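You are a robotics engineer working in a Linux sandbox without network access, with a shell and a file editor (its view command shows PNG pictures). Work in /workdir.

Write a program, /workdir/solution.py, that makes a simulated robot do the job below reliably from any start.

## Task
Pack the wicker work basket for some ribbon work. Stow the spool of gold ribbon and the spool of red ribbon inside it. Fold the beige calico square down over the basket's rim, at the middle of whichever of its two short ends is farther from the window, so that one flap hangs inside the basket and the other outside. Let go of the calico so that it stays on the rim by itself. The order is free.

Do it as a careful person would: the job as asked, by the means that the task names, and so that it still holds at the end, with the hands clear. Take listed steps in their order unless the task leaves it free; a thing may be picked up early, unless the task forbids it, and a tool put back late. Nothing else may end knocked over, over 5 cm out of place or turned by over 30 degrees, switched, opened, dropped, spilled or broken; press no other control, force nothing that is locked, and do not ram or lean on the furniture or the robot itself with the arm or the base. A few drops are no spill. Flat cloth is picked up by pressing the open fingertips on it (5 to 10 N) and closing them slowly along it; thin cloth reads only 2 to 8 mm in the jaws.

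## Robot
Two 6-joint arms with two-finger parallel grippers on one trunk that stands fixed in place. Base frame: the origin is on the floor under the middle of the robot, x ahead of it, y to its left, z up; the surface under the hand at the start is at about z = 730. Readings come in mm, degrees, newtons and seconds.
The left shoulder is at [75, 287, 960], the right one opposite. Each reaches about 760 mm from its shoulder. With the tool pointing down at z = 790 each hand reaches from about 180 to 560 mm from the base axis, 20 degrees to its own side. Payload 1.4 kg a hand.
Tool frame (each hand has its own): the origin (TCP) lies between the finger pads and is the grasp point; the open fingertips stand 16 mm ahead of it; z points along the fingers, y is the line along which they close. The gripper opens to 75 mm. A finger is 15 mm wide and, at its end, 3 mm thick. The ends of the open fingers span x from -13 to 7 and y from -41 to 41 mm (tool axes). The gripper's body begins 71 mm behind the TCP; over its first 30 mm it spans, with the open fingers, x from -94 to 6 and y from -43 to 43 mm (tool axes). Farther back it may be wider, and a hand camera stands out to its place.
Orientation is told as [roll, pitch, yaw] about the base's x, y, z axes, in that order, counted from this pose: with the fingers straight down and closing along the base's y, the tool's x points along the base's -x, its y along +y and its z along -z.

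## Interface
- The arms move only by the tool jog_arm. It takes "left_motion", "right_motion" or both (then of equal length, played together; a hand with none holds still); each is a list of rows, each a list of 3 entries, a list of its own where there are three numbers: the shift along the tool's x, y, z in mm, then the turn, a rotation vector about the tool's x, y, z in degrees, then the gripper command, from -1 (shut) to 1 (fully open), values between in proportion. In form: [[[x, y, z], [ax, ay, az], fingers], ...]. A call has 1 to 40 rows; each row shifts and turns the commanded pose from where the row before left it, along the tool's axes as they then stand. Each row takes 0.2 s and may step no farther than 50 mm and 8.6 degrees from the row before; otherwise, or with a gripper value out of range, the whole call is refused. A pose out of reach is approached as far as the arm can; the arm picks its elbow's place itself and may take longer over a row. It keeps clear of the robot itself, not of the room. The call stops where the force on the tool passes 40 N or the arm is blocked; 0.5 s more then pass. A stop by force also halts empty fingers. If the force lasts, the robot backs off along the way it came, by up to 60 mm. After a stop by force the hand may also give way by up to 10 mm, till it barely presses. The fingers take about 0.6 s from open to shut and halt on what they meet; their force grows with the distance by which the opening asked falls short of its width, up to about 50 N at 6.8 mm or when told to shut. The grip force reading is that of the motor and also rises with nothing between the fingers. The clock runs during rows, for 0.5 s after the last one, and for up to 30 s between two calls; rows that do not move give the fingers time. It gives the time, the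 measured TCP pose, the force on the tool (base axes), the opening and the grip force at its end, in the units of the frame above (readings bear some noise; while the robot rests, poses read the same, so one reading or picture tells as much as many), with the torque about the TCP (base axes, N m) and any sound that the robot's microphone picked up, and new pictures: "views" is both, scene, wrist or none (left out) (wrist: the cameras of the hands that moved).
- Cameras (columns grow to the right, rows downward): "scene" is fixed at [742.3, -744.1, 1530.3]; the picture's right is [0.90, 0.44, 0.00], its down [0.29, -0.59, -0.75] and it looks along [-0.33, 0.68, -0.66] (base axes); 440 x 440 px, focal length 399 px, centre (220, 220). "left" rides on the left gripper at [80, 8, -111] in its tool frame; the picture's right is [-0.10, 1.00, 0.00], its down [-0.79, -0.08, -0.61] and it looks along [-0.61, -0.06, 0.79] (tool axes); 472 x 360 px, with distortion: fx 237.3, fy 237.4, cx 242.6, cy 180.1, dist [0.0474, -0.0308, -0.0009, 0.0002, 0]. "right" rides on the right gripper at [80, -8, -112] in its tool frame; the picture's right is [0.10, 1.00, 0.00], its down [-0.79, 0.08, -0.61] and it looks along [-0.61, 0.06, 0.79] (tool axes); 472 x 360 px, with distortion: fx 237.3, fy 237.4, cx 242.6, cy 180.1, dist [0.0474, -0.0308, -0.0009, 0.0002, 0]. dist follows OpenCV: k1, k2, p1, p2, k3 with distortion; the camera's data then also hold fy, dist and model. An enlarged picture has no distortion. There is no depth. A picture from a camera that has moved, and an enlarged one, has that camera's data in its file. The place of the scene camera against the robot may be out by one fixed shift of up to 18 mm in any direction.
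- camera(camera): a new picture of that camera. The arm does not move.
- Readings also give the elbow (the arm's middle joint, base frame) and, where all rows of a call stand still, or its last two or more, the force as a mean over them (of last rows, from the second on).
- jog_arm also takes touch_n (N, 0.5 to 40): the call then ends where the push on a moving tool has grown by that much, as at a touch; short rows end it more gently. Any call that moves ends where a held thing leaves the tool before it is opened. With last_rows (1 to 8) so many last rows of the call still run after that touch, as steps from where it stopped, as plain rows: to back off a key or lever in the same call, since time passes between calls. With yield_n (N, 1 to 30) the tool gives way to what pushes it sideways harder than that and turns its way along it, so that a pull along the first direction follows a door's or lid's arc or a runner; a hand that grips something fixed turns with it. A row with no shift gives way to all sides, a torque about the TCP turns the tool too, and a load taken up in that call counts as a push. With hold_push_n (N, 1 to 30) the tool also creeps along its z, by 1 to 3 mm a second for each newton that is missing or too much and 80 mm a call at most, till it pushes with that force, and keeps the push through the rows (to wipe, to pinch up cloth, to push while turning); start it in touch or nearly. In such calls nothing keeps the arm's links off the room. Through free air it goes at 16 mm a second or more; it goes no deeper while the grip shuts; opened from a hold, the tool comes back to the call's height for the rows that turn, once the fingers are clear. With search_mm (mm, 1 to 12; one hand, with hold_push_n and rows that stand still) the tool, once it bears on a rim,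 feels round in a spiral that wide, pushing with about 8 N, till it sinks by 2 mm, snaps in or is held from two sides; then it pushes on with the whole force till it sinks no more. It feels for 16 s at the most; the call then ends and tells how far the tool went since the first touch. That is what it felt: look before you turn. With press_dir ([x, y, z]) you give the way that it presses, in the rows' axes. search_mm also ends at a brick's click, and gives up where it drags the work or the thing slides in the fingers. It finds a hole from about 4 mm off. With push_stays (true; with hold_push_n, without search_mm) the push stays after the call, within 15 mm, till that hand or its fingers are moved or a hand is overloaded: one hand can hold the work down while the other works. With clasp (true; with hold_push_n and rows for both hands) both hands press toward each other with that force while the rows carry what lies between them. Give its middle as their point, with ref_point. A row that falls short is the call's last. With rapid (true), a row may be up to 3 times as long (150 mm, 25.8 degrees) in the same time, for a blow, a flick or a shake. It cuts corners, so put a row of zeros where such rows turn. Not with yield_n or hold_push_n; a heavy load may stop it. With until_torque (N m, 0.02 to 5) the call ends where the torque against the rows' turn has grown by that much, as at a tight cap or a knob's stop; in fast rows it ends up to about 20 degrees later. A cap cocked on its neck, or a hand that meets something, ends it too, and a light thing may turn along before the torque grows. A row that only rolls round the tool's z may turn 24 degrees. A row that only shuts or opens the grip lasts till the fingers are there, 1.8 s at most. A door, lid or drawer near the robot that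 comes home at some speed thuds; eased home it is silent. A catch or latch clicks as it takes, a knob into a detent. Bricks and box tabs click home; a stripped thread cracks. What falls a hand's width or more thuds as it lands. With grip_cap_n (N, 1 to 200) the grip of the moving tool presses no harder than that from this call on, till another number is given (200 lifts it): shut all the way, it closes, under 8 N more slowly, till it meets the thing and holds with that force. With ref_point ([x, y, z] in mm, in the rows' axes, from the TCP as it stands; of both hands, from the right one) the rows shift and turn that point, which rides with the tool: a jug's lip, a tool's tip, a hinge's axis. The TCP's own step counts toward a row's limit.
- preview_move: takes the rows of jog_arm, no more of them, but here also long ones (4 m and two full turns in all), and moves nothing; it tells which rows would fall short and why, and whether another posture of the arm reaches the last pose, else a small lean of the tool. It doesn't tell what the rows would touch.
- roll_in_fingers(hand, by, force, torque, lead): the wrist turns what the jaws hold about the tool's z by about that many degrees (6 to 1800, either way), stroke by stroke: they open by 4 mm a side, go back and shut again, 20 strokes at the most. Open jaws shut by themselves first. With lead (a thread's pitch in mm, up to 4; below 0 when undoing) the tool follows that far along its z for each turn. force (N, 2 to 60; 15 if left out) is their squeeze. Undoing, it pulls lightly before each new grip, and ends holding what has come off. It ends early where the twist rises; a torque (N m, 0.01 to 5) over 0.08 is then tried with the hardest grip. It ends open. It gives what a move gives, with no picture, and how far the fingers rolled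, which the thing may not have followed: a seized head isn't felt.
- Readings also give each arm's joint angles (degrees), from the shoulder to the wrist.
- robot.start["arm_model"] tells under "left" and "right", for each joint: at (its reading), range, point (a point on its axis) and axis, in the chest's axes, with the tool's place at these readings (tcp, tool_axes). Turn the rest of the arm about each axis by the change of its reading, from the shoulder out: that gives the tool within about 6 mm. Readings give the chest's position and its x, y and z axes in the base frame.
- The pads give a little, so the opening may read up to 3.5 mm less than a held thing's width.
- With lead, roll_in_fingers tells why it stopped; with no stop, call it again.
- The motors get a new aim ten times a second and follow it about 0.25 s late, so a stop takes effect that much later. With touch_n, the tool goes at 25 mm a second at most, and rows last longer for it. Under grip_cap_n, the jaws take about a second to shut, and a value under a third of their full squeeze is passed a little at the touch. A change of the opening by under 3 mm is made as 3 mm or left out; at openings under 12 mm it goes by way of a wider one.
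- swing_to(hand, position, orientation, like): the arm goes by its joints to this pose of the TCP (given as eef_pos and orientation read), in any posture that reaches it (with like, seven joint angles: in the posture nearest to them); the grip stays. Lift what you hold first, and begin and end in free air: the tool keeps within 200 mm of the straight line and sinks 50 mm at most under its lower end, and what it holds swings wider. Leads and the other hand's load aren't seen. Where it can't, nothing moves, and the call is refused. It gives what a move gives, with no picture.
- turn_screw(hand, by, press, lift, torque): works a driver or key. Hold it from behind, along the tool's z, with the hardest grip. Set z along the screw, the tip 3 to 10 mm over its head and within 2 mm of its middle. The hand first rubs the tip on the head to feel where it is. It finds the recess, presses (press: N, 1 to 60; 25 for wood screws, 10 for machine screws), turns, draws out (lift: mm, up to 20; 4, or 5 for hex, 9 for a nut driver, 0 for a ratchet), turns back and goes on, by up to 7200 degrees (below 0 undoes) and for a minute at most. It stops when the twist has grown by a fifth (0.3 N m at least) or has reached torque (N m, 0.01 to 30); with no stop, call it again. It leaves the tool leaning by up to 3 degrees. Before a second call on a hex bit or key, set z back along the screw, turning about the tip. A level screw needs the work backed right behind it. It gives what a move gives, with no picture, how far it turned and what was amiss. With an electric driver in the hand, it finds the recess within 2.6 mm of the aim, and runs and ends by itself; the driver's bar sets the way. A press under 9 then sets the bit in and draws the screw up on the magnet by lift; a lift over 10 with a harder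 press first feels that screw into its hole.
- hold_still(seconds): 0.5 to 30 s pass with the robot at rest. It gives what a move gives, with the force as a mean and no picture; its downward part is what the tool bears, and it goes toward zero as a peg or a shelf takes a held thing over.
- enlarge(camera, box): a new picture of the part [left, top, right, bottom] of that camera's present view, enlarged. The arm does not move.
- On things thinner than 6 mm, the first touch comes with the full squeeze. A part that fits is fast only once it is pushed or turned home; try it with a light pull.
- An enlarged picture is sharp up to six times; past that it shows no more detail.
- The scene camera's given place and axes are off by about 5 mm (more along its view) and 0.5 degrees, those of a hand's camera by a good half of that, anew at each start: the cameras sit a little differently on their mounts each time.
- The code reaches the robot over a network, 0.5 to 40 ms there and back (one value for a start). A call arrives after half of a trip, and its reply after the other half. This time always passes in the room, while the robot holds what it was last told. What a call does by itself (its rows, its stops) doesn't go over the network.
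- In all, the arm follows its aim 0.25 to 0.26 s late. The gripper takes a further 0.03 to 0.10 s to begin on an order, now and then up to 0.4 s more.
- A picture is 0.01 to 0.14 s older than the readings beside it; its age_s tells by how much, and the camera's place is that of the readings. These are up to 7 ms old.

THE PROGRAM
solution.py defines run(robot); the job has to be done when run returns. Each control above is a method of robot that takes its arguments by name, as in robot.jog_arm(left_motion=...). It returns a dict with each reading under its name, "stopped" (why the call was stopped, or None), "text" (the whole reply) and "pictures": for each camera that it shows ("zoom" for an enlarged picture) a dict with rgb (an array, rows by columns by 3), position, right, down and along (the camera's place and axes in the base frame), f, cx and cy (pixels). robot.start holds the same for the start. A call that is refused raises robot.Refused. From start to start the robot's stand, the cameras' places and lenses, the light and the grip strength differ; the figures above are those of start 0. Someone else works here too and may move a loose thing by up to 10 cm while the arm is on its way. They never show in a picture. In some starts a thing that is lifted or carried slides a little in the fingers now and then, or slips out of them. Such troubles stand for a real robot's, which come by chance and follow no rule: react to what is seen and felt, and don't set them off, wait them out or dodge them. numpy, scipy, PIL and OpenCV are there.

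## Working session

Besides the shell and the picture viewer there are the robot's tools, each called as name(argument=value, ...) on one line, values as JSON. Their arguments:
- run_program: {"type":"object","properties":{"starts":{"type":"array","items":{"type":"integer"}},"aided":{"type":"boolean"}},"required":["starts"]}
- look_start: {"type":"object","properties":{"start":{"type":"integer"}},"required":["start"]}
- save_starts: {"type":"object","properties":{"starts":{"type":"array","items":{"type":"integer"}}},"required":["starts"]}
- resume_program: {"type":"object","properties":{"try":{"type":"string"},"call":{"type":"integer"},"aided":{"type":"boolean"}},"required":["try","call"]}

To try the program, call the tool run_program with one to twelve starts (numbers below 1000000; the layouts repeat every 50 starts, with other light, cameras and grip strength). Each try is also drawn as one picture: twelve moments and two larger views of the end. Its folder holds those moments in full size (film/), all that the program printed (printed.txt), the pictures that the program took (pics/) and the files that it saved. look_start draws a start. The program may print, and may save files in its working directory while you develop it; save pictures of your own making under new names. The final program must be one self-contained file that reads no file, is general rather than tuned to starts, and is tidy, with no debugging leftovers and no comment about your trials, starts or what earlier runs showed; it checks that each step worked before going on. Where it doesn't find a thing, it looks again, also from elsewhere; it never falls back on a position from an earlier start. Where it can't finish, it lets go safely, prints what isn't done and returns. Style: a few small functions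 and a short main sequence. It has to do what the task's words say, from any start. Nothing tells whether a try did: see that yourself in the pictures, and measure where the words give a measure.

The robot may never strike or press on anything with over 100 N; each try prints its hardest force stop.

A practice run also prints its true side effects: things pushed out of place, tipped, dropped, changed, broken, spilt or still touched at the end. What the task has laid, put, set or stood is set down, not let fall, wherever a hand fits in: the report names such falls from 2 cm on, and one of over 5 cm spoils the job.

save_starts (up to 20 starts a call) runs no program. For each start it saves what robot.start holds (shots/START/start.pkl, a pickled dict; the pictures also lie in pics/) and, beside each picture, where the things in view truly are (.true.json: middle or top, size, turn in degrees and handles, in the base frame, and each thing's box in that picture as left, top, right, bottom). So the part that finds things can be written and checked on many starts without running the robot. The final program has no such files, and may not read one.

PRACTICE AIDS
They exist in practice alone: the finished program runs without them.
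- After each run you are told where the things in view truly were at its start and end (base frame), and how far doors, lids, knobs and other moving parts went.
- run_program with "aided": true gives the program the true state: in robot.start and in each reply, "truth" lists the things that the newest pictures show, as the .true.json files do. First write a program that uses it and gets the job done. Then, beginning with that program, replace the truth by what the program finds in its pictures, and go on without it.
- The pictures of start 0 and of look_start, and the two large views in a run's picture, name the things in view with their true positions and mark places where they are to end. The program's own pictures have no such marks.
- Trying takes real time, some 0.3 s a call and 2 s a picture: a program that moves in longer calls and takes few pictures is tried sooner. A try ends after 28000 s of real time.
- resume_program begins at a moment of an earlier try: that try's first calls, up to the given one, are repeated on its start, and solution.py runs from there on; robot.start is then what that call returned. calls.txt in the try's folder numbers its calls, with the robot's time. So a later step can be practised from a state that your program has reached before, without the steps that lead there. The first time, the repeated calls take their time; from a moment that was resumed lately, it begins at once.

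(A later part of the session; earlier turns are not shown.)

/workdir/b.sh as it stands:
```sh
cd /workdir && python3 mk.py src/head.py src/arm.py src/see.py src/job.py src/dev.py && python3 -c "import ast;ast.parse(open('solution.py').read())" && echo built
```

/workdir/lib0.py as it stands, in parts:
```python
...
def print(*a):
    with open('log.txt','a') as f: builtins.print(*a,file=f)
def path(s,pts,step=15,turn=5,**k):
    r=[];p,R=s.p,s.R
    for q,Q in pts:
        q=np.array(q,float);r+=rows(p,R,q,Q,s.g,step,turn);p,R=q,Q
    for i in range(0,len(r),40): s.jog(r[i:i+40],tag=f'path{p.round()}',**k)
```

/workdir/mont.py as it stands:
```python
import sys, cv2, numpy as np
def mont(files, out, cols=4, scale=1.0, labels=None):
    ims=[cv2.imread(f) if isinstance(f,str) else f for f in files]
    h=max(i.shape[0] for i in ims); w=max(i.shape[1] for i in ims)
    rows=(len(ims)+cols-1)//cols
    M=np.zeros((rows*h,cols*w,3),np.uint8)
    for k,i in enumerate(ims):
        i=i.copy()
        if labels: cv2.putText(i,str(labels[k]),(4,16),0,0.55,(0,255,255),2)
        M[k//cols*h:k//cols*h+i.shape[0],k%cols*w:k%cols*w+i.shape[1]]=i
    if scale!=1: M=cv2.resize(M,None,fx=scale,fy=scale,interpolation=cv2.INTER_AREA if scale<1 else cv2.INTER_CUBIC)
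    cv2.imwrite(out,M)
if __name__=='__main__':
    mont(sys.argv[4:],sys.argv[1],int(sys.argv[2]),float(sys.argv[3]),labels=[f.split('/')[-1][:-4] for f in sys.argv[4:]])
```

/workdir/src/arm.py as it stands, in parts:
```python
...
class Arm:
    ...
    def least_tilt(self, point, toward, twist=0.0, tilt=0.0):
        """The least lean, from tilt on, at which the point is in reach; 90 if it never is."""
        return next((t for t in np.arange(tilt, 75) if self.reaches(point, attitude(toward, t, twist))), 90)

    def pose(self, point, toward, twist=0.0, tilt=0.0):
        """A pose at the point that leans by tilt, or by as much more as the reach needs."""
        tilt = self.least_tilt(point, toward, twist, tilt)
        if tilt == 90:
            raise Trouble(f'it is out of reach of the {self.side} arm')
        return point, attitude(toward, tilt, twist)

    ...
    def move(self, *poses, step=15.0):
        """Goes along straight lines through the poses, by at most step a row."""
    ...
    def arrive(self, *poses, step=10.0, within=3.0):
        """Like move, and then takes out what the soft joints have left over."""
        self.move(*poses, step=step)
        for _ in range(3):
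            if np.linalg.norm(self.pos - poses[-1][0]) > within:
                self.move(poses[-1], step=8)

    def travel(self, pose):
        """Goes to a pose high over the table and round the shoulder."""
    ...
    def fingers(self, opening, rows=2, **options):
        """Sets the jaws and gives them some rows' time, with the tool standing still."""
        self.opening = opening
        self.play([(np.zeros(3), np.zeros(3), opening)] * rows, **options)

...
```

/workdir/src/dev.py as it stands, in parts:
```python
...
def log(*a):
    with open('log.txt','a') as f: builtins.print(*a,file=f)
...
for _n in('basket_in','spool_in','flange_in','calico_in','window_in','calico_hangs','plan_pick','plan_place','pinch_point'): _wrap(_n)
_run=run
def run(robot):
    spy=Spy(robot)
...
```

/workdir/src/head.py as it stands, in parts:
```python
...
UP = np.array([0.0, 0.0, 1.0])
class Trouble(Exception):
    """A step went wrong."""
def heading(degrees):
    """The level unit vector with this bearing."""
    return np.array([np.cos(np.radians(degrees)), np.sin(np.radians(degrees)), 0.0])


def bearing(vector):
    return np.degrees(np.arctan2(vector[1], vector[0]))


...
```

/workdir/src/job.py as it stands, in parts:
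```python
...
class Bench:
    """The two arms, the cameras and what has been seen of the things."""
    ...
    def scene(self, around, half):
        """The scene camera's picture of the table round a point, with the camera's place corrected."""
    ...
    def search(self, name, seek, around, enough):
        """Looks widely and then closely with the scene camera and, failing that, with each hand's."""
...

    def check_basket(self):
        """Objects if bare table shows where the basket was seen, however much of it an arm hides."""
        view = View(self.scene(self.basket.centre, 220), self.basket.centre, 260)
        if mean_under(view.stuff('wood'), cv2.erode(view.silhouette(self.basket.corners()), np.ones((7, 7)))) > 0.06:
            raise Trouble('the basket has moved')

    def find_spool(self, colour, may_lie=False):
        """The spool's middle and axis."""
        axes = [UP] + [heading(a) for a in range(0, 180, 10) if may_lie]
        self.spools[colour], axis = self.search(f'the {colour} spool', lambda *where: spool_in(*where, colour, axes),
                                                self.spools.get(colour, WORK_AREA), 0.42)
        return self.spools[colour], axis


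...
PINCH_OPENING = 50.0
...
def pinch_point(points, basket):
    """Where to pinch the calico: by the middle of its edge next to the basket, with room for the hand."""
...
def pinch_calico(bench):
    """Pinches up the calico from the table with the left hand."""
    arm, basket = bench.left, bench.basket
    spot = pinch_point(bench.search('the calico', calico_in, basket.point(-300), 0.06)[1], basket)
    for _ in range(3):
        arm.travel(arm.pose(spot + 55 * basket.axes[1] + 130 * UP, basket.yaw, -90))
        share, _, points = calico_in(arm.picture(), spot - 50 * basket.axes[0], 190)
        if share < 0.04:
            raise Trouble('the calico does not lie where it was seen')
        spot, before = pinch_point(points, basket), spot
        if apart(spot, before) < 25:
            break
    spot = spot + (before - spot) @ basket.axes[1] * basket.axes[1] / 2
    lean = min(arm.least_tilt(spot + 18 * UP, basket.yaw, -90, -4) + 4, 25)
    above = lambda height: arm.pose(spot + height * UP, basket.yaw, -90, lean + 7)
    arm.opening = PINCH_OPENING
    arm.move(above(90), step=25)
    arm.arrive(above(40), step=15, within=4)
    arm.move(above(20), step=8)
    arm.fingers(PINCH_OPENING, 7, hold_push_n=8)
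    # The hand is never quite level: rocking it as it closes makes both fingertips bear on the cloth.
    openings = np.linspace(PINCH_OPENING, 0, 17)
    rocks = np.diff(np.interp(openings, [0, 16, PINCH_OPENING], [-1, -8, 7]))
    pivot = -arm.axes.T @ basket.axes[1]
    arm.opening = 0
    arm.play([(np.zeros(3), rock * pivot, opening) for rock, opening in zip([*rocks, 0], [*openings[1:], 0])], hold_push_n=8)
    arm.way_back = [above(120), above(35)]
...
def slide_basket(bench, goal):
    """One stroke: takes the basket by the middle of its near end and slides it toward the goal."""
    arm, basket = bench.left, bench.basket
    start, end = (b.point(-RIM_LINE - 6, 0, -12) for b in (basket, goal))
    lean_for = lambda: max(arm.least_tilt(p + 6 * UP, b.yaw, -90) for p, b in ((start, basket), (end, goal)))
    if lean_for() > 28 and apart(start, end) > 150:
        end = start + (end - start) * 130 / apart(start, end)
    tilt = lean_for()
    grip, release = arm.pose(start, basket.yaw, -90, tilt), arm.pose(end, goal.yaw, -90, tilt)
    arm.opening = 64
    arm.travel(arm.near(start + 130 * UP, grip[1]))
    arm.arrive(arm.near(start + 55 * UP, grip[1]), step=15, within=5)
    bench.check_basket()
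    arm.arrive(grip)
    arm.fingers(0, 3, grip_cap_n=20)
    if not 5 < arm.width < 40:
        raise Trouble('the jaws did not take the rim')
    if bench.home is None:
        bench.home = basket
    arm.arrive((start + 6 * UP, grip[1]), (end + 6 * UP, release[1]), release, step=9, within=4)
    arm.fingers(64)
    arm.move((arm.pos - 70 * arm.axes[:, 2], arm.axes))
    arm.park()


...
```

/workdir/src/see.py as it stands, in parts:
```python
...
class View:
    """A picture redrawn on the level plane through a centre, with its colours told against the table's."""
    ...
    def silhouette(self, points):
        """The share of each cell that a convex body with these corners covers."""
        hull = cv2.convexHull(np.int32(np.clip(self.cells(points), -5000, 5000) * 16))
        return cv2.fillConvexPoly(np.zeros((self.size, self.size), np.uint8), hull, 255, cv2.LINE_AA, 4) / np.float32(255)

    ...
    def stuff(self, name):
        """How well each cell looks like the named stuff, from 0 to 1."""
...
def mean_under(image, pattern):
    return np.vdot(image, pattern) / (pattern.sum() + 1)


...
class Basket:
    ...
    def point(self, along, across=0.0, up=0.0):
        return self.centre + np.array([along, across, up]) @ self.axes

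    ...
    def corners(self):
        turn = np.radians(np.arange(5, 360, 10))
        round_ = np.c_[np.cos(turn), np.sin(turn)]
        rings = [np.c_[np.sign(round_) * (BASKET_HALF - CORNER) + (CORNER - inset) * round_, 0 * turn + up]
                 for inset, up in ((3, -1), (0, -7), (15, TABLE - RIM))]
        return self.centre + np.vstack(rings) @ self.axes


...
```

run_program(starts=[0], aided=true)

```text
start 0: the program ran to its end; ended at 211 s after 148 calls; force stops 0; side effects: none; picture: runs/015_start0/film.png
truly, at the start (base frame, mm): ribbon spool middle [606.0, -193.0, 765.0], turned 32.0 degrees; work basket middle [705.0, 60.0, 775.0], turned 0.0 degrees; ribbon spool middle [640.0, -85.0, 765.0], turned -90.0 degrees; calico square middle [410.0, 101.0, 731.0], its own corners [[304.0, 201.0, 731.0], [306.0, 7.0, 732.0], [503.0, 8.0, 733.0], [501.0, 201.0, 732.0]], 100% lying open; woven pouch middle [393.0, -447.0, 747.0]; dotted lining middle [365.0, -578.0, 733.0], its own corners [[267.0, -512.0, 733.0], [368.0, -690.0, 734.0], [453.0, -621.0, 736.0], [373.0, -489.0, 746.0]], 100% lying open; gold strap end middle [370.0, -338.0, 732.0]; gold strap middle [484.0, -352.0, 760.0]; woven pouch middle [465.0, -326.0, 748.0]; flowered ribbon end middle [551.0, -518.0, 734.0]
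truly, at the end (base frame, mm): ribbon spool middle [689.0, 105.0, 774.0], turned 44.0 degrees; work basket middle [692.0, 66.0, 775.0], turned 1.0 degrees; ribbon spool middle [709.0, 43.0, 773.0], turned -65.0 degrees; calico square middle [559.0, 66.0, 779.0], its own corners [[551.0, 168.0, 735.0], [533.0, -19.0, 731.0], [601.0, -15.0, 744.0], [607.0, 141.0, 738.0]], 33% lying open; dotted lining middle [365.0, -578.0, 733.0], its own corners [[267.0, -512.0, 733.0], [368.0, -690.0, 734.0], [453.0, -621.0, 736.0], [373.0, -489.0, 746.0]], 100% lying open; sponge middle [-60.0, 690.0, 816.0]; woven pouch middle [393.0, -447.0, 747.0]; pressing board middle [425.0, 490.0, 741.0], turned -90.0 degrees; gold strap end middle [370.0, -338.0, 732.0]; spray bottle middle [-50.0, 880.0, 935.0], turned -90.0 degrees; gold strap middle [484.0, -352.0, 760.0]; iron heat dial middle [450.0, 840.0, 817.0], turned to 0.0 degrees (shut 0.0, open 270.0); woven pouch middle [465.0, -326.0, 747.0]; flowered ribbon end middle [551.0, -518.0, 734.0]
truly, parts that move: iron heat dial turns from 0 (shut) to 270 (open) degrees: 0 at the start, 0 to 0 on the way, 0 at the end; eyelet press ram slides from 0 (shut) to 22 (open) mm: -0 at the start, -0 to -0 on the way, -0 at the end
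done: calico on the rim
done: gold spool in the basket
done: red spool in the basket
done: basket back in its place
```

View /workdir/runs/015_start0/film.png

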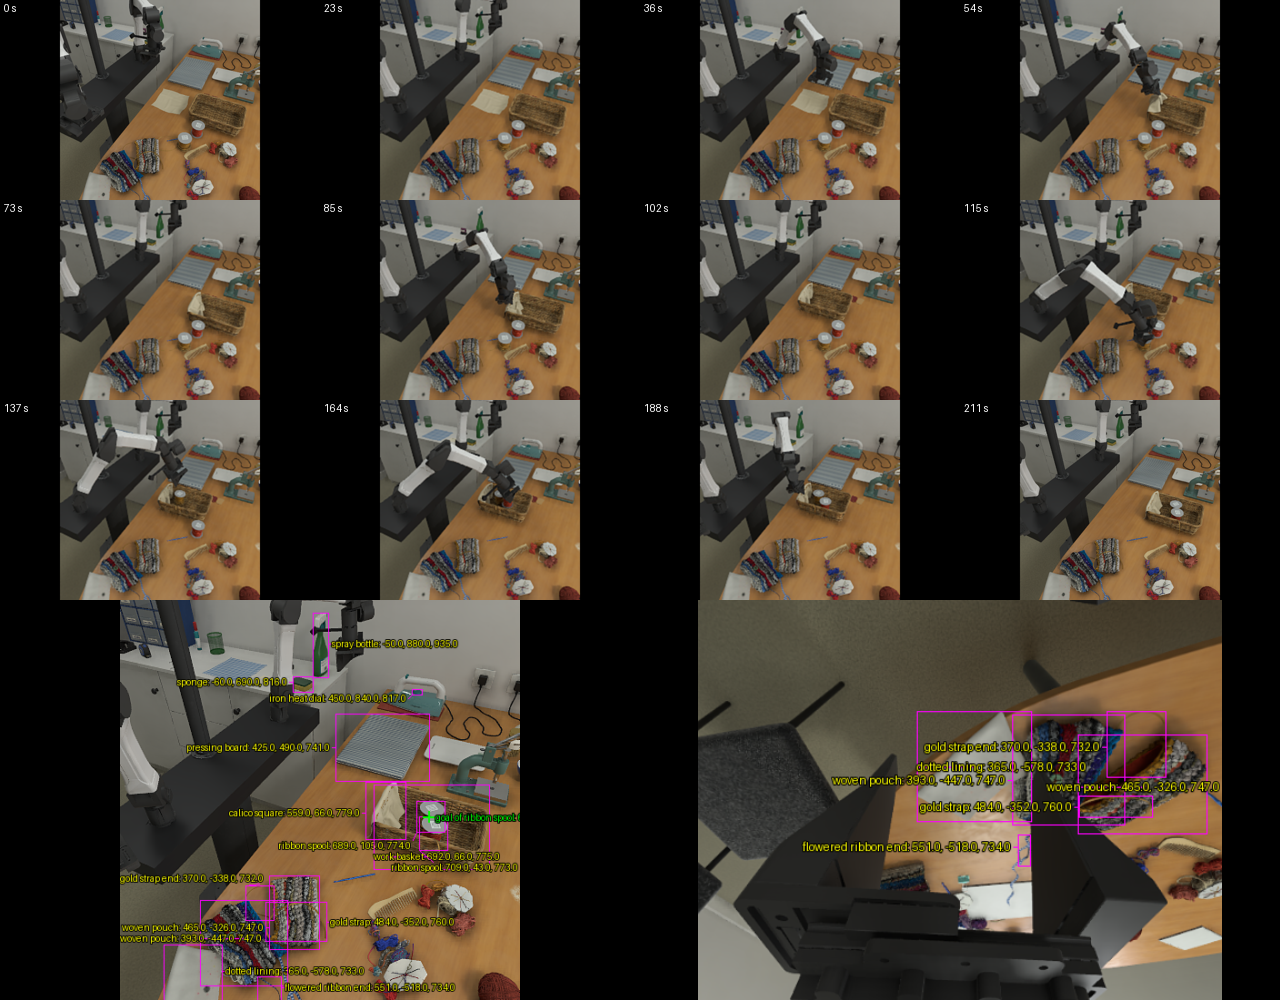

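```bash
cd /workdir && ls runs/015_start0 | head -20; grep -E "=|TROUBLE|REFUSED" runs/015_start0/log.txt | cut -c1-150
```

```text
calls.txt
film
film.png
log.txt
p001.pkl
p002.pkl
p003.pkl
p004.pkl
p005.pkl
p006.pkl
p007.pkl
p008.pkl
p009.pkl
p010.pkl
p011.pkl
p012.pkl
p013.pkl
p014.pkl
p015.pkl
p016.pkl
      = spool_in ['gold'] [0.57, [616.0, -206.0, 765.0], [0.0, 0.0, 1.0]]
      = spool_in ['gold'] [0.715, [614.0, -198.0, 765.0], [0.0, 0.0, 1.0]]
      = flange_in [] [0.926, [612.7, -197.8, 801.1]]
      = flange_in [] [0.787, [603.6, -195.5, 798.7]]
      = flange_in [] [0.742, [602.4, -192.1, 800.3]]
      = flange_in [] [0.751, [604.6, -192.2, 798.7]]
      = flange_in [] [0.921, [612.6, -197.0, 799.9]]
      = spool_in ['red'] [0.677, [642.0, -86.0, 765.0], [0.0, 0.0, 1.0]]
      = spool_in ['red'] [0.772, [638.0, -82.0, 765.0], [0.0, 0.0, 1.0]]
      = basket_in [] [0.762, [704.4, 62.5, 820.0], ('yaw', -0.6)]
      = basket_in [] [0.892, [705.1, 62.6, 820.0], ('yaw', 0.3)]
      = window_in [] [0.071, -20.551]
      = calico_hangs [] False
      = calico_in [] [1.008, [406.8, 104.1, 730.0], (9778, 3)]
      = calico_in [] [0.96, [407.3, 104.2, 730.0], (9316, 3)]
      = pinch_point [] [475.9, 104.3, 730.0]
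      = calico_in [] [0.328, [345.6, 139.5, 730.0], (3179, 3)]
      = pinch_point [] [358.9, 128.3, 730.0]
      = calico_in [] [0.398, [400.1, 90.7, 730.0], (3861, 3)]
      = pinch_point [] [465.9, 104.5, 730.0]
      = calico_in [] [0.851, [405.6, 117.4, 730.0], (8260, 3)]
      = pinch_point [] [470.9, 111.4, 730.0]
      = basket_in [] [0.693, [700.3, 63.4, 820.0], ('yaw', -0.8)]
      = basket_in [] [0.765, [703.1, 63.0, 820.0], ('yaw', -0.1)]
      = calico_hangs [] True
      = basket_in [] [0.693, [700.1, 62.9, 820.0], ('yaw', -0.7)]
      = basket_in [] [0.767, [702.9, 63.0, 820.0], ('yaw', -0.2)]
      = basket_in [] [0.739, [509.8, 82.9, 820.0], ('yaw', -2.2)]
      = basket_in [] [0.816, [511.6, 78.7, 820.0], ('yaw', 0.1)]
      = spool_in ['gold'] [0.675, [606.0, -192.0, 765.0], [0.0, 0.0, 1.0]]
      = spool_in ['gold'] [0.707, [606.0, -192.0, 765.0], [0.0, 0.0, 1.0]]
      = plan_pick ['gold'] [('right', 11, 32, 0, True), 42]
      = flange_in [] [0.775, [603.9, -193.4, 798.5]]
      = flange_in [] [0.747, [602.9, -192.6, 799.3]]
      = plan_pick ['gold'] [('right', 11, 32, 0, True), 42]
      = plan_place ['gold'] [('right', 56, 30, 0, True), [459.5, 106.6, 774.0]]
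      = plan_place ['gold'] [('right', 56, 30, 0, True), [459.5, 106.6, 774.0]]
      = flange_in [] [0.81, [463.6, 104.9, 810.9]]
      = basket_in [] [0.635, [510.5, 84.0, 820.0], ('yaw', -2.5)]
      = basket_in [] [0.73, [510.5, 79.9, 820.0], ('yaw', 0.2)]
      = spool_in ['red'] [0.824, [638.0, -82.0, 765.0], [0.0, 0.0, 1.0]]
      = spool_in ['red'] [0.838, [638.0, -82.0, 765.0], [0.0, 0.0, 1.0]]
      = plan_pick ['red'] [('right', 21, 38, 0, True), 42]
      = flange_in [] [0.795, [638.9, -85.2, 798.8]]
      = flange_in [] [0.774, [638.9, -86.2, 799.0]]
      = plan_pick ['red'] [('right', 20, 38, 0, True), 42]
      = plan_place ['red'] [('right', 47, 38, 0, True), [525.5, 52.0, 774.0]]
      = plan_place ['red'] [('right', 47, 38, 0, True), [525.5, 52.0, 774.0]]
      = flange_in [] [0.839, [524.5, 48.7, 810.4]]
      = basket_in [] [0.572, [510.5, 83.4, 820.0], ('yaw', -1.5)]
      = basket_in [] [0.678, [510.6, 79.4, 820.0], ('yaw', 0.2)]
      = basket_in [] [0.566, [685.6, 68.6, 820.0], ('yaw', 0.1)]
      = basket_in [] [0.668, [690.7, 68.5, 820.0], ('yaw', 1.2)]
      = basket_in [] [0.603, [686.2, 68.9, 820.0], ('yaw', 0.7)]
      = basket_in [] [0.668, [690.4, 68.5, 820.0], ('yaw', 1.2)]
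      = calico_hangs [] True
```

```bash
cd /workdir && cat pk2.py && python3 pk2.py 'runs/015_start0' 'left:.*(pinch_calico|find_window|calico_hangs)' 4 0.6; grep -v "=" runs/015_start0/log.txt | cut -c1-210 | sed -n 1,75p
```

```text
import sys,pickle,glob,cv2,re
from mont import mont
# pk2.py runglob regex cols scale  : montage of all pictures whose tag matches
ims=[];L=[]
for run in sorted(glob.glob(sys.argv[1])):
    for f in sorted(glob.glob(run+'/p*.pkl')):
        d=pickle.load(open(f,'rb'))
        if not re.search(sys.argv[2],d['cam']+':'+d['tag']): continue
        im=d['pic']['rgb'][:,:,::-1].copy();k=min(360/im.shape[0],400/im.shape[1]);im=cv2.resize(im,None,fx=k,fy=k,interpolation=cv2.INTER_AREA)
        ims.append(im);L.append(run.split('start')[-1]+' '+f[-7:-4])
mont(ims,'view/a.png',int(sys.argv[3]),float(sys.argv[4]),L)
START 0
1 move<travel<park<survey l t 3.3 n 14 [189.6, 546.3, 1001.3] [0.3, -0.2, 20.1] F [-1.2, -1.8, -1.0] w 75.0 0.2 q [-56, 8, 0, 90, 80, 90, -36]  
2 move<travel<park<survey r t 4.5 n 3 [189.2, -545.0, 998.9] [0.0, 0.4, -20.3] F [-2.8, 5.6, -4.3] w 75.0 0.1 q [-56, 8, 0, 90, 80, 90, -36]  
3    pic 1 scene scene<search<find_spool<align_scene_camera<survey
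4    pic 2 scene scene<search<find_spool<align_scene_camera<survey
5    pic 3 scene scene<scene_sighting<align_scene_camera<survey<attempt
6 move<travel<sight_spool<align_scene_camera r t 7.8 n 13 [522.6, -214.1, 895.9] [-0.2, -32.4, 11.2] F [-5.7, -0.7, 1.4] w 75.0 0.0 q [10, 26, 0, 94, 26, 89, 0]  
7 move<sight_spool<align_scene_camera<survey r t 9.2 n 4 [562.0, -208.2, 853.9] [0.1, -31.8, 10.6] F [-10.1, -2.0, -0.1] w 75.0 0.1 q [10, 38, 0, 85, 24, 89, 0]  
8    pic 4 right picture<sight_spool<align_scene_camera<survey<attempt
9 move<sight_spool<align_scene_camera<survey r t 10.0 n 1 [549.8, -207.9, 842.0] [0.1, -30.6, 9.9] F [6.3, 0.9, -1.0] w 75.0 0.1 q [10, 37, 0, 88, 22, 90, 0]  
10    pic 5 right picture<sight_spool<align_scene_camera<survey<attempt
11 move<sight_spool<align_scene_camera<survey r t 10.8 n 1 [550.2, -201.0, 859.2] [-0.1, -32.9, 10.6] F [4.7, 0.1, -0.5] w 75.0 0.0 q [11, 35, 0, 90, 22, 90, 0]  
12    pic 6 right picture<sight_spool<align_scene_camera<survey<attempt
13 move<park<align_scene_camera<survey r t 12.2 n 4 [548.2, -201.6, 923.4] [-0.1, -32.5, 10.6] F [-0.8, -0.9, -2.3] w 75.0 0.2 q [11, 31, 0, 80, 35, 90, 0]  
14 move<travel<park<align_scene_camera r t 15.4 n 13 [193.3, -541.7, 1001.7] [0.6, -1.5, -20.5] F [0.5, 0.1, 0.4] w 75.0 0.1 q [-56, 7, 0, 91, 80, 88, -36]  
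15    pic 7 scene scene<scene_sighting<align_scene_camera<survey<attempt
16    pic 8 scene scene<search<find_spool<survey<attempt
17    pic 9 scene scene<search<find_spool<survey<attempt
18    pic 10 scene scene<search<find_basket<hang_calico<attempt
19    pic 11 scene scene<search<find_basket<hang_calico<attempt
20 move<travel<find_window<hang_calico l t 19.3 n 14 [472.7, 229.5, 1174.0] [-2.1, -79.0, -8.1] F [-1.0, 1.3, 0.1] w 75.0 0.0 q [9, -16, 0, 109, 8, 89, 0]  
21    pic 12 left picture<find_window<hang_calico<attempt
22 move<travel<park<find_window l t 22.7 n 14 [196.1, 543.5, 1000.2] [-0.7, -1.2, 20.0] F [-2.9, -4.7, -3.4] w 75.0 0.2 q [-56, 8, 0, 90, 80, 88, -36]  
23 move<travel<calico_hangs<g l t 26.4 n 15 [471.2, 64.4, 921.5] [-0.3, -13.6, 0.4] F [-12.2, 7.5, -3.5] w 75.0 0.0 q [29, 46, 0, 52, 69, 96, 29]  
24    pic 13 left picture<calico_hangs<g<hang_calico<attempt
25 move<travel<park<calico_hangs l t 30.1 n 15 [191.1, 544.6, 999.7] [0.2, -0.5, 20.1] F [-1.9, -1.5, -0.3] w 75.0 0.0 q [-56, 8, 0, 91, 80, 89, -36]  
26    pic 14 scene scene<search<pinch_calico<hang_calico<attempt
27    pic 15 scene scene<search<pinch_calico<hang_calico<attempt
28 move<travel<pinch_calico<hang_calico l t 33.7 n 15 [476.4, 165.5, 860.6] [-0.6, 0.2, -89.1] F [-8.7, 3.5, -0.6] w 75.0 0.1 q [23, 45, 0, 68, 66, 89, -66]  
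29    pic 16 left picture<pinch_calico<hang_calico<attempt
30 move<travel<pinch_calico<hang_calico l t 35.0 n 3 [362.1, 179.7, 855.2] [-0.2, 0.0, -90.3] F [6.9, -3.3, -0.3] w 75.0 0.1 q [28, 21, 0, 107, 50, 89, -61]  
31    pic 17 left picture<pinch_calico<hang_calico<attempt
32 move<travel<pinch_calico<hang_calico l t 36.2 n 3 [462.8, 157.4, 864.0] [0.4, -0.2, -89.5] F [-10.1, 4.1, -0.2] w 75.0 0.0 q [24, 41, 0, 74, 63, 90, -64]  
33    pic 18 left picture<pinch_calico<hang_calico<attempt
34 move<pinch_calico<hang_calico<attempt l t 37.4 n 3 [473.0, 108.4, 822.1] [7.5, -0.5, -90.2] F [5.1, -3.6, 1.9] w 50.1 0.1 q [30, 45, 0, 77, 50, 93, -59]  
35 move<arrive<pinch_calico<hang_calico l t 38.8 n 4 [470.7, 110.4, 771.6] [7.2, -0.1, -89.6] F [2.6, -1.5, 1.4] w 50.1 0.1 q [30, 50, 0, 81, 42, 93, -58]  
36 move<pinch_calico<hang_calico<attempt l t 39.9 n 3 [467.5, 110.3, 751.3] [6.4, 0.6, -89.7] F [-2.8, 2.2, 3.8] w 50.1 0.4 q [31, 53, 0, 81, 40, 93, -58]  
37 fingers<pinch_calico<hang_calico<attempt l t 41.8 n 7 [470.3, 109.9, 751.2] [6.7, 0.8, -89.7] F [-6.4, 3.1, 8.5] w 50.1 0.3 q [31, 53, 0, 80, 40, 94, -58]  
38 pinch_calico<hang_calico<attempt l t 45.8 n 17 [476.8, 108.8, 747.9] [0.2, 1.3, -89.6] F [2.7, -1.6, 11.8] w 1.7 30.8 q [29, 60, 0, 67, 52, 91, -59]  
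39 move<pinch_calico<hang_calico<attempt l t 47.1 n 4 [469.4, 111.8, 759.3] [-1.7, 1.4, -89.6] F [6.6, -3.5, -2.3] w 1.7 31.0 q [29, 59, 0, 66, 56, 90, -59]  
40 move<fold_over_rim<hang_calico<attempt l t 49.4 n 9 [467.2, 68.6, 874.0] [8.6, -0.4, -90.0] F [5.2, -3.2, -1.1] w 1.7 30.9 q [35, 46, 0, 64, 62, 94, -54]  
41    pic 19 scene scene<check_basket<fold_over_rim<hang_calico<attempt
42 move<fold_over_rim<hang_calico<attempt l t 52.0 n 10 [579.5, 66.3, 934.8] [34.2, -0.6, -89.4] F [-7.3, 4.9, -0.8] w 1.7 30.7 q [33, 49, 0, 53, 47, 107, -61]  
43 move<arrive<fold_over_rim<hang_calico l t 53.7 n 6 [593.7, 69.5, 886.6] [33.4, 0.2, -89.6] F [-9.4, 5.9, -0.4] w 1.7 30.7 q [31, 54, 0, 55, 41, 107, -62]  
44 move<arrive<fold_over_rim<hang_calico l t 54.5 n 1 [590.7, 68.3, 881.6] [32.1, 0.3, -89.8] F [-2.0, 0.2, 0.6] w 1.7 31.2 q [32, 54, 0, 54, 42, 106, -62]  
45 move<arrive<fold_over_rim<hang_calico l t 56.8 n 9 [607.5, 66.7, 808.4] [31.9, -0.1, -89.7] F [-0.6, 0.3, -0.5] w 1.7 30.4 q [31, 64, 0, 53, 34, 105, -62]  
46 fingers<fold_over_rim<hang_calico<attempt l t 57.9 n 2 [610.2, 66.3, 811.2] [32.3, -0.3, -89.7] F [-3.3, 2.8, 0.2] w 19.8 0.0 q [31, 64, 0, 52, 34, 105, -62]  
47 move<fold_over_rim<hang_calico<attempt l t 60.5 n 10 [600.4, 68.9, 894.3] [35.4, 0.2, -89.8] F [-3.4, 3.1, -2.2] w 19.8 0.1 q [31, 54, 0, 54, 40, 108, -63]  
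48 move<park<hang_calico<attempt l t 61.4 n 2 [591.9, 72.2, 930.1] [35.4, 0.3, -90.0] F [-4.0, 3.4, -2.5] w 19.8 0.0 q [32, 50, 0, 52, 45, 108, -63]  
49 move<travel<park<hang_calico l t 65.7 n 19 [188.8, 546.2, 1001.5] [-0.1, -0.9, 19.8] F [-2.2, -3.9, -3.4] w 75.0 0.1 q [-57, 8, 0, 90, 80, 89, -37]  
50    pic 20 scene scene<search<find_basket<hang_calico<attempt
51    pic 21 scene scene<search<find_basket<hang_calico<attempt
52 move<travel<calico_hangs<g l t 69.7 n 15 [470.8, 64.9, 928.7] [-1.0, -14.4, 0.3] F [-8.0, 5.7, -2.5] w 75.0 0.0 q [29, 44, 0, 53, 68, 96, 28]  
53    pic 22 left picture<calico_hangs<g<hang_calico<attempt
54 move<travel<park<calico_hangs l t 73.3 n 15 [190.8, 543.6, 1003.3] [0.3, -0.2, 20.5] F [-1.9, -4.5, -3.0] w 75.0 0.2 q [-56, 8, 0, 90, 81, 90, -35]  
55    pic 23 scene scene<search<find_basket<bring_basket<draw_basket_near
56    pic 24 scene scene<search<find_basket<bring_basket<draw_basket_near
57 move<travel<slide_basket<bring_basket l t 77.6 n 17 [518.1, 80.9, 936.0] [19.7, -0.2, -90.0] F [-9.2, 7.1, -3.0] w 64.0 0.0 q [33, 45, 0, 54, 63, 100, -58]  
58 move<arrive<slide_basket<bring_basket l t 79.5 n 6 [545.8, 64.1, 865.9] [20.2, -0.2, -90.7] F [6.1, -4.4, 0.9] w 64.0 0.2 q [33, 55, 0, 52, 54, 100, -59]  
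59    pic 25 scene scene<check_basket<slide_basket<bring_basket<draw_basket_near
60 move<arrive<slide_basket<bring_basket l t 81.3 n 6 [554.9, 64.0, 808.8] [19.8, 0.1, -90.2] F [-7.0, 4.8, 1.3] w 64.0 0.1 q [32, 61, 0, 53, 47, 100, -59]  
61 fingers<slide_basket<bring_basket<draw_basket_near l t 85.0 n 3 [554.4, 63.8, 807.3] [19.3, 0.2, -90.3] F [0.0, 0.0, 1.4] w 12.5 17.6 q [32, 61, 0, 53, 48, 100, -59]  
62 move<arrive<slide_basket<bring_basket l t 89.9 n 22 [390.9, 76.9, 813.3] [22.7, 0.1, -90.2] F [4.4, -2.1, 3.6] w 9.9 18.8 q [45, 30, 0, 109, 23, 105, -47]  
63 move<arrive<slide_basket<bring_basket l t 90.9 n 2 [387.5, 76.3, 812.1] [22.8, -0.3, -90.0] F [2.7, -1.2, 2.2] w 9.8 18.2 q [45, 30, 0, 110, 22, 105, -46]  
64 move<arrive<slide_basket<bring_basket l t 91.8 n 2 [383.3, 76.4, 811.8] [21.9, -0.4, -89.8] F [2.9, 0.6, 4.2] w 9.8 17.9 q [45, 29, 0, 110, 23, 105, -46]  
65 move<arrive<slide_basket<bring_basket l t 92.5 n 1 [381.5, 76.7, 811.4] [21.5, -0.3, -90.0] F [3.4, -1.0, 2.8] w 9.8 18.3 q [45, 29, 0, 110, 23, 105, -46]  
66 fingers<slide_basket<bring_basket<draw_basket_near l t 93.8 n 2 [357.1, 84.0, 797.0] [15.1, 0.5, -90.7] F [0.4, 2.4, 1.9] w 64.1 0.7 q [45, 30, 0, 112, 27, 100, -45]  
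67 move<slide_basket<bring_basket<draw_basket_near l t 95.4 n 5 [332.8, 88.8, 854.6] [12.8, 2.0, -90.6] F [-0.5, 1.9, -2.4] w 64.0 0.1 q [47, 21, 0, 109, 41, 100, -43]  
68 move<park<slide_basket<bring_basket l t 96.7 n 4 [332.4, 88.4, 929.9] [12.7, 1.9, -90.7] F [0.5, 0.7, -3.3] w 64.0 0.0 q [47, 16, 0, 98, 57, 100, -43]  
69 move<travel<park<slide_basket l t 100.3 n 15 [189.4, 544.8, 992.7] [-1.0, 0.0, 20.2] F [-2.4, -6.2, -3.8] w 75.0 0.1 q [-57, 9, 0, 91, 79, 89, -36]  
70    pic 26 scene scene<search<find_basket<bring_basket<draw_basket_near
71    pic 27 scene scene<search<find_basket<bring_basket<draw_basket_near
72    pic 28 scene scene<search<find_spool<stow_spool<attempt
73    pic 29 scene scene<search<find_spool<stow_spool<attempt
74 move<travel<sight_spool<pick_spool r t 105.4 n 13 [505.8, -211.7, 890.1] [0.5, -31.2, 11.5] F [-8.3, -1.8, -1.1] w 75.0 0.0 q [11, 24, 0, 98, 26, 89, 0]  
```

View /workdir/view/a.png

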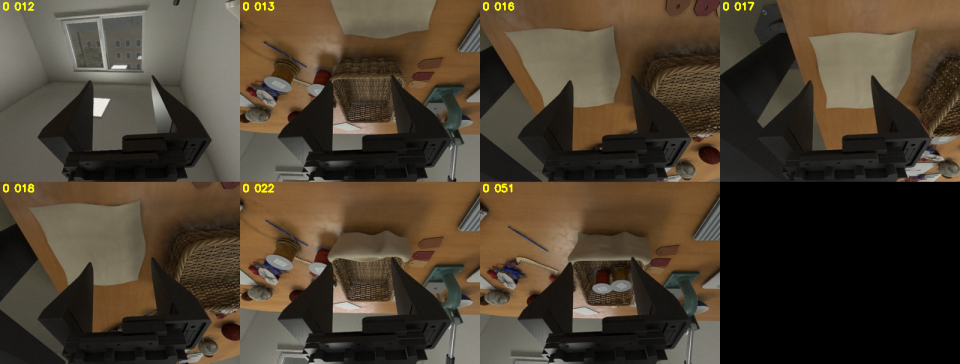

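```bash
cd /workdir && python3 - <<'E'
s=open('src/job.py').read()
a=s.index("    def check_basket(self):");b=s.index("    def find_spool")
s=s[:a]+'''    def bare_share(self, corners):
        """How much bare table shows where a thing with these corners was seen. An arm in the way adds nothing."""
        view = View(self.scene(corners.mean(0), 220), corners.mean(0), 260)
        return mean_under(view.stuff('wood'), cv2.erode(view.silhouette(corners), np.ones((7, 7))))

    def check_basket(self):
        if self.bare_share(self.basket.corners()) > 0.06:
            raise Trouble('the basket has moved')

'''+s[b:]
a=s.index("    spot = pinch_point(bench.search(");b=s.index("    arm.move(above(20), step=8)")
s=s[:a]+'''    points = bench.search('the calico', calico_in, basket.point(-300), 0.06)[1]
    spot, bare = pinch_point(points, basket), bench.bare_share(points)
    lean = min(arm.least_tilt(spot + 18 * UP, basket.yaw, -90, -4) + 4, 25)
    above = lambda height: arm.pose(spot + height * UP, basket.yaw, -90, lean + 7)
    arm.opening = PINCH_OPENING
    arm.travel(above(150))
    arm.arrive(above(40), step=15, within=4)
    if bench.bare_share(points) > bare + 0.06:
        raise Trouble('the calico has moved')
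'''+s[b:]
s=s.replace('''release, step=9, within=4)
    arm.fingers(64)
''','''release, step=9, within=4)
    arm.move((arm.pos + 12 * heading(bearing(start - end)), arm.axes))  # eases the soft wrist, or it springs on
    arm.fingers(64)
''')
open('src/job.py','w').write(s)
s=open('src/dev.py').read()
s=s.replace("_run=run\n","""_bs=Bench.bare_share
def _bs2(self,c):
    r=_bs(self,c);log('      = bare',round(float(r),3));return r
Bench.bare_share=_bs2
_run=run
""")
open('src/dev.py','w').write(s)
E
bash b.sh; cat tr.py
cat > sm.py <<'E'
import sys,glob,re,os
# summary of runs: troubles and key figures
for d in sorted(glob.glob(sys.argv[1]),key=lambda s:(s.split('_')[0],int(s.split('start')[-1]))):
    if not os.path.exists(d+'/log.txt'): print(d,'no log');continue
    L=open(d+'/log.txt').read().split('\n');n='';out=[]
    for l in L:
        m=re.match(r'(\d+) ',l)
        if m: n=m.group(1)
        if l.startswith('TROUBLE') or l.startswith('REFUSED') or 'Error' in l: out.append(f'[{n}] '+l.replace('TROUBLE ','')[:90])
        if 'sound' in l or 'short' in l: out.append(f'[{n}] '+l[l.rfind("['"):][:110])
    print(d.split('/')[-1],'; '.join(out))
E
```

```text
built
import sys,pickle,glob
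last=None
for f in sorted(glob.glob(sys.argv[1]+'/p*.pkl')):
    d=pickle.load(open(f,'rb'))
    S=[(t['name'][-6:],[int(v) for v in t['centre']],t.get('tilt')) for t in d.get('truth',[]) if t['name'] in('ribbon spool','work basket')]
    if S!=last and len(S)==3: print(f[-7:-4],d['tag'][:25],S);last=S
```

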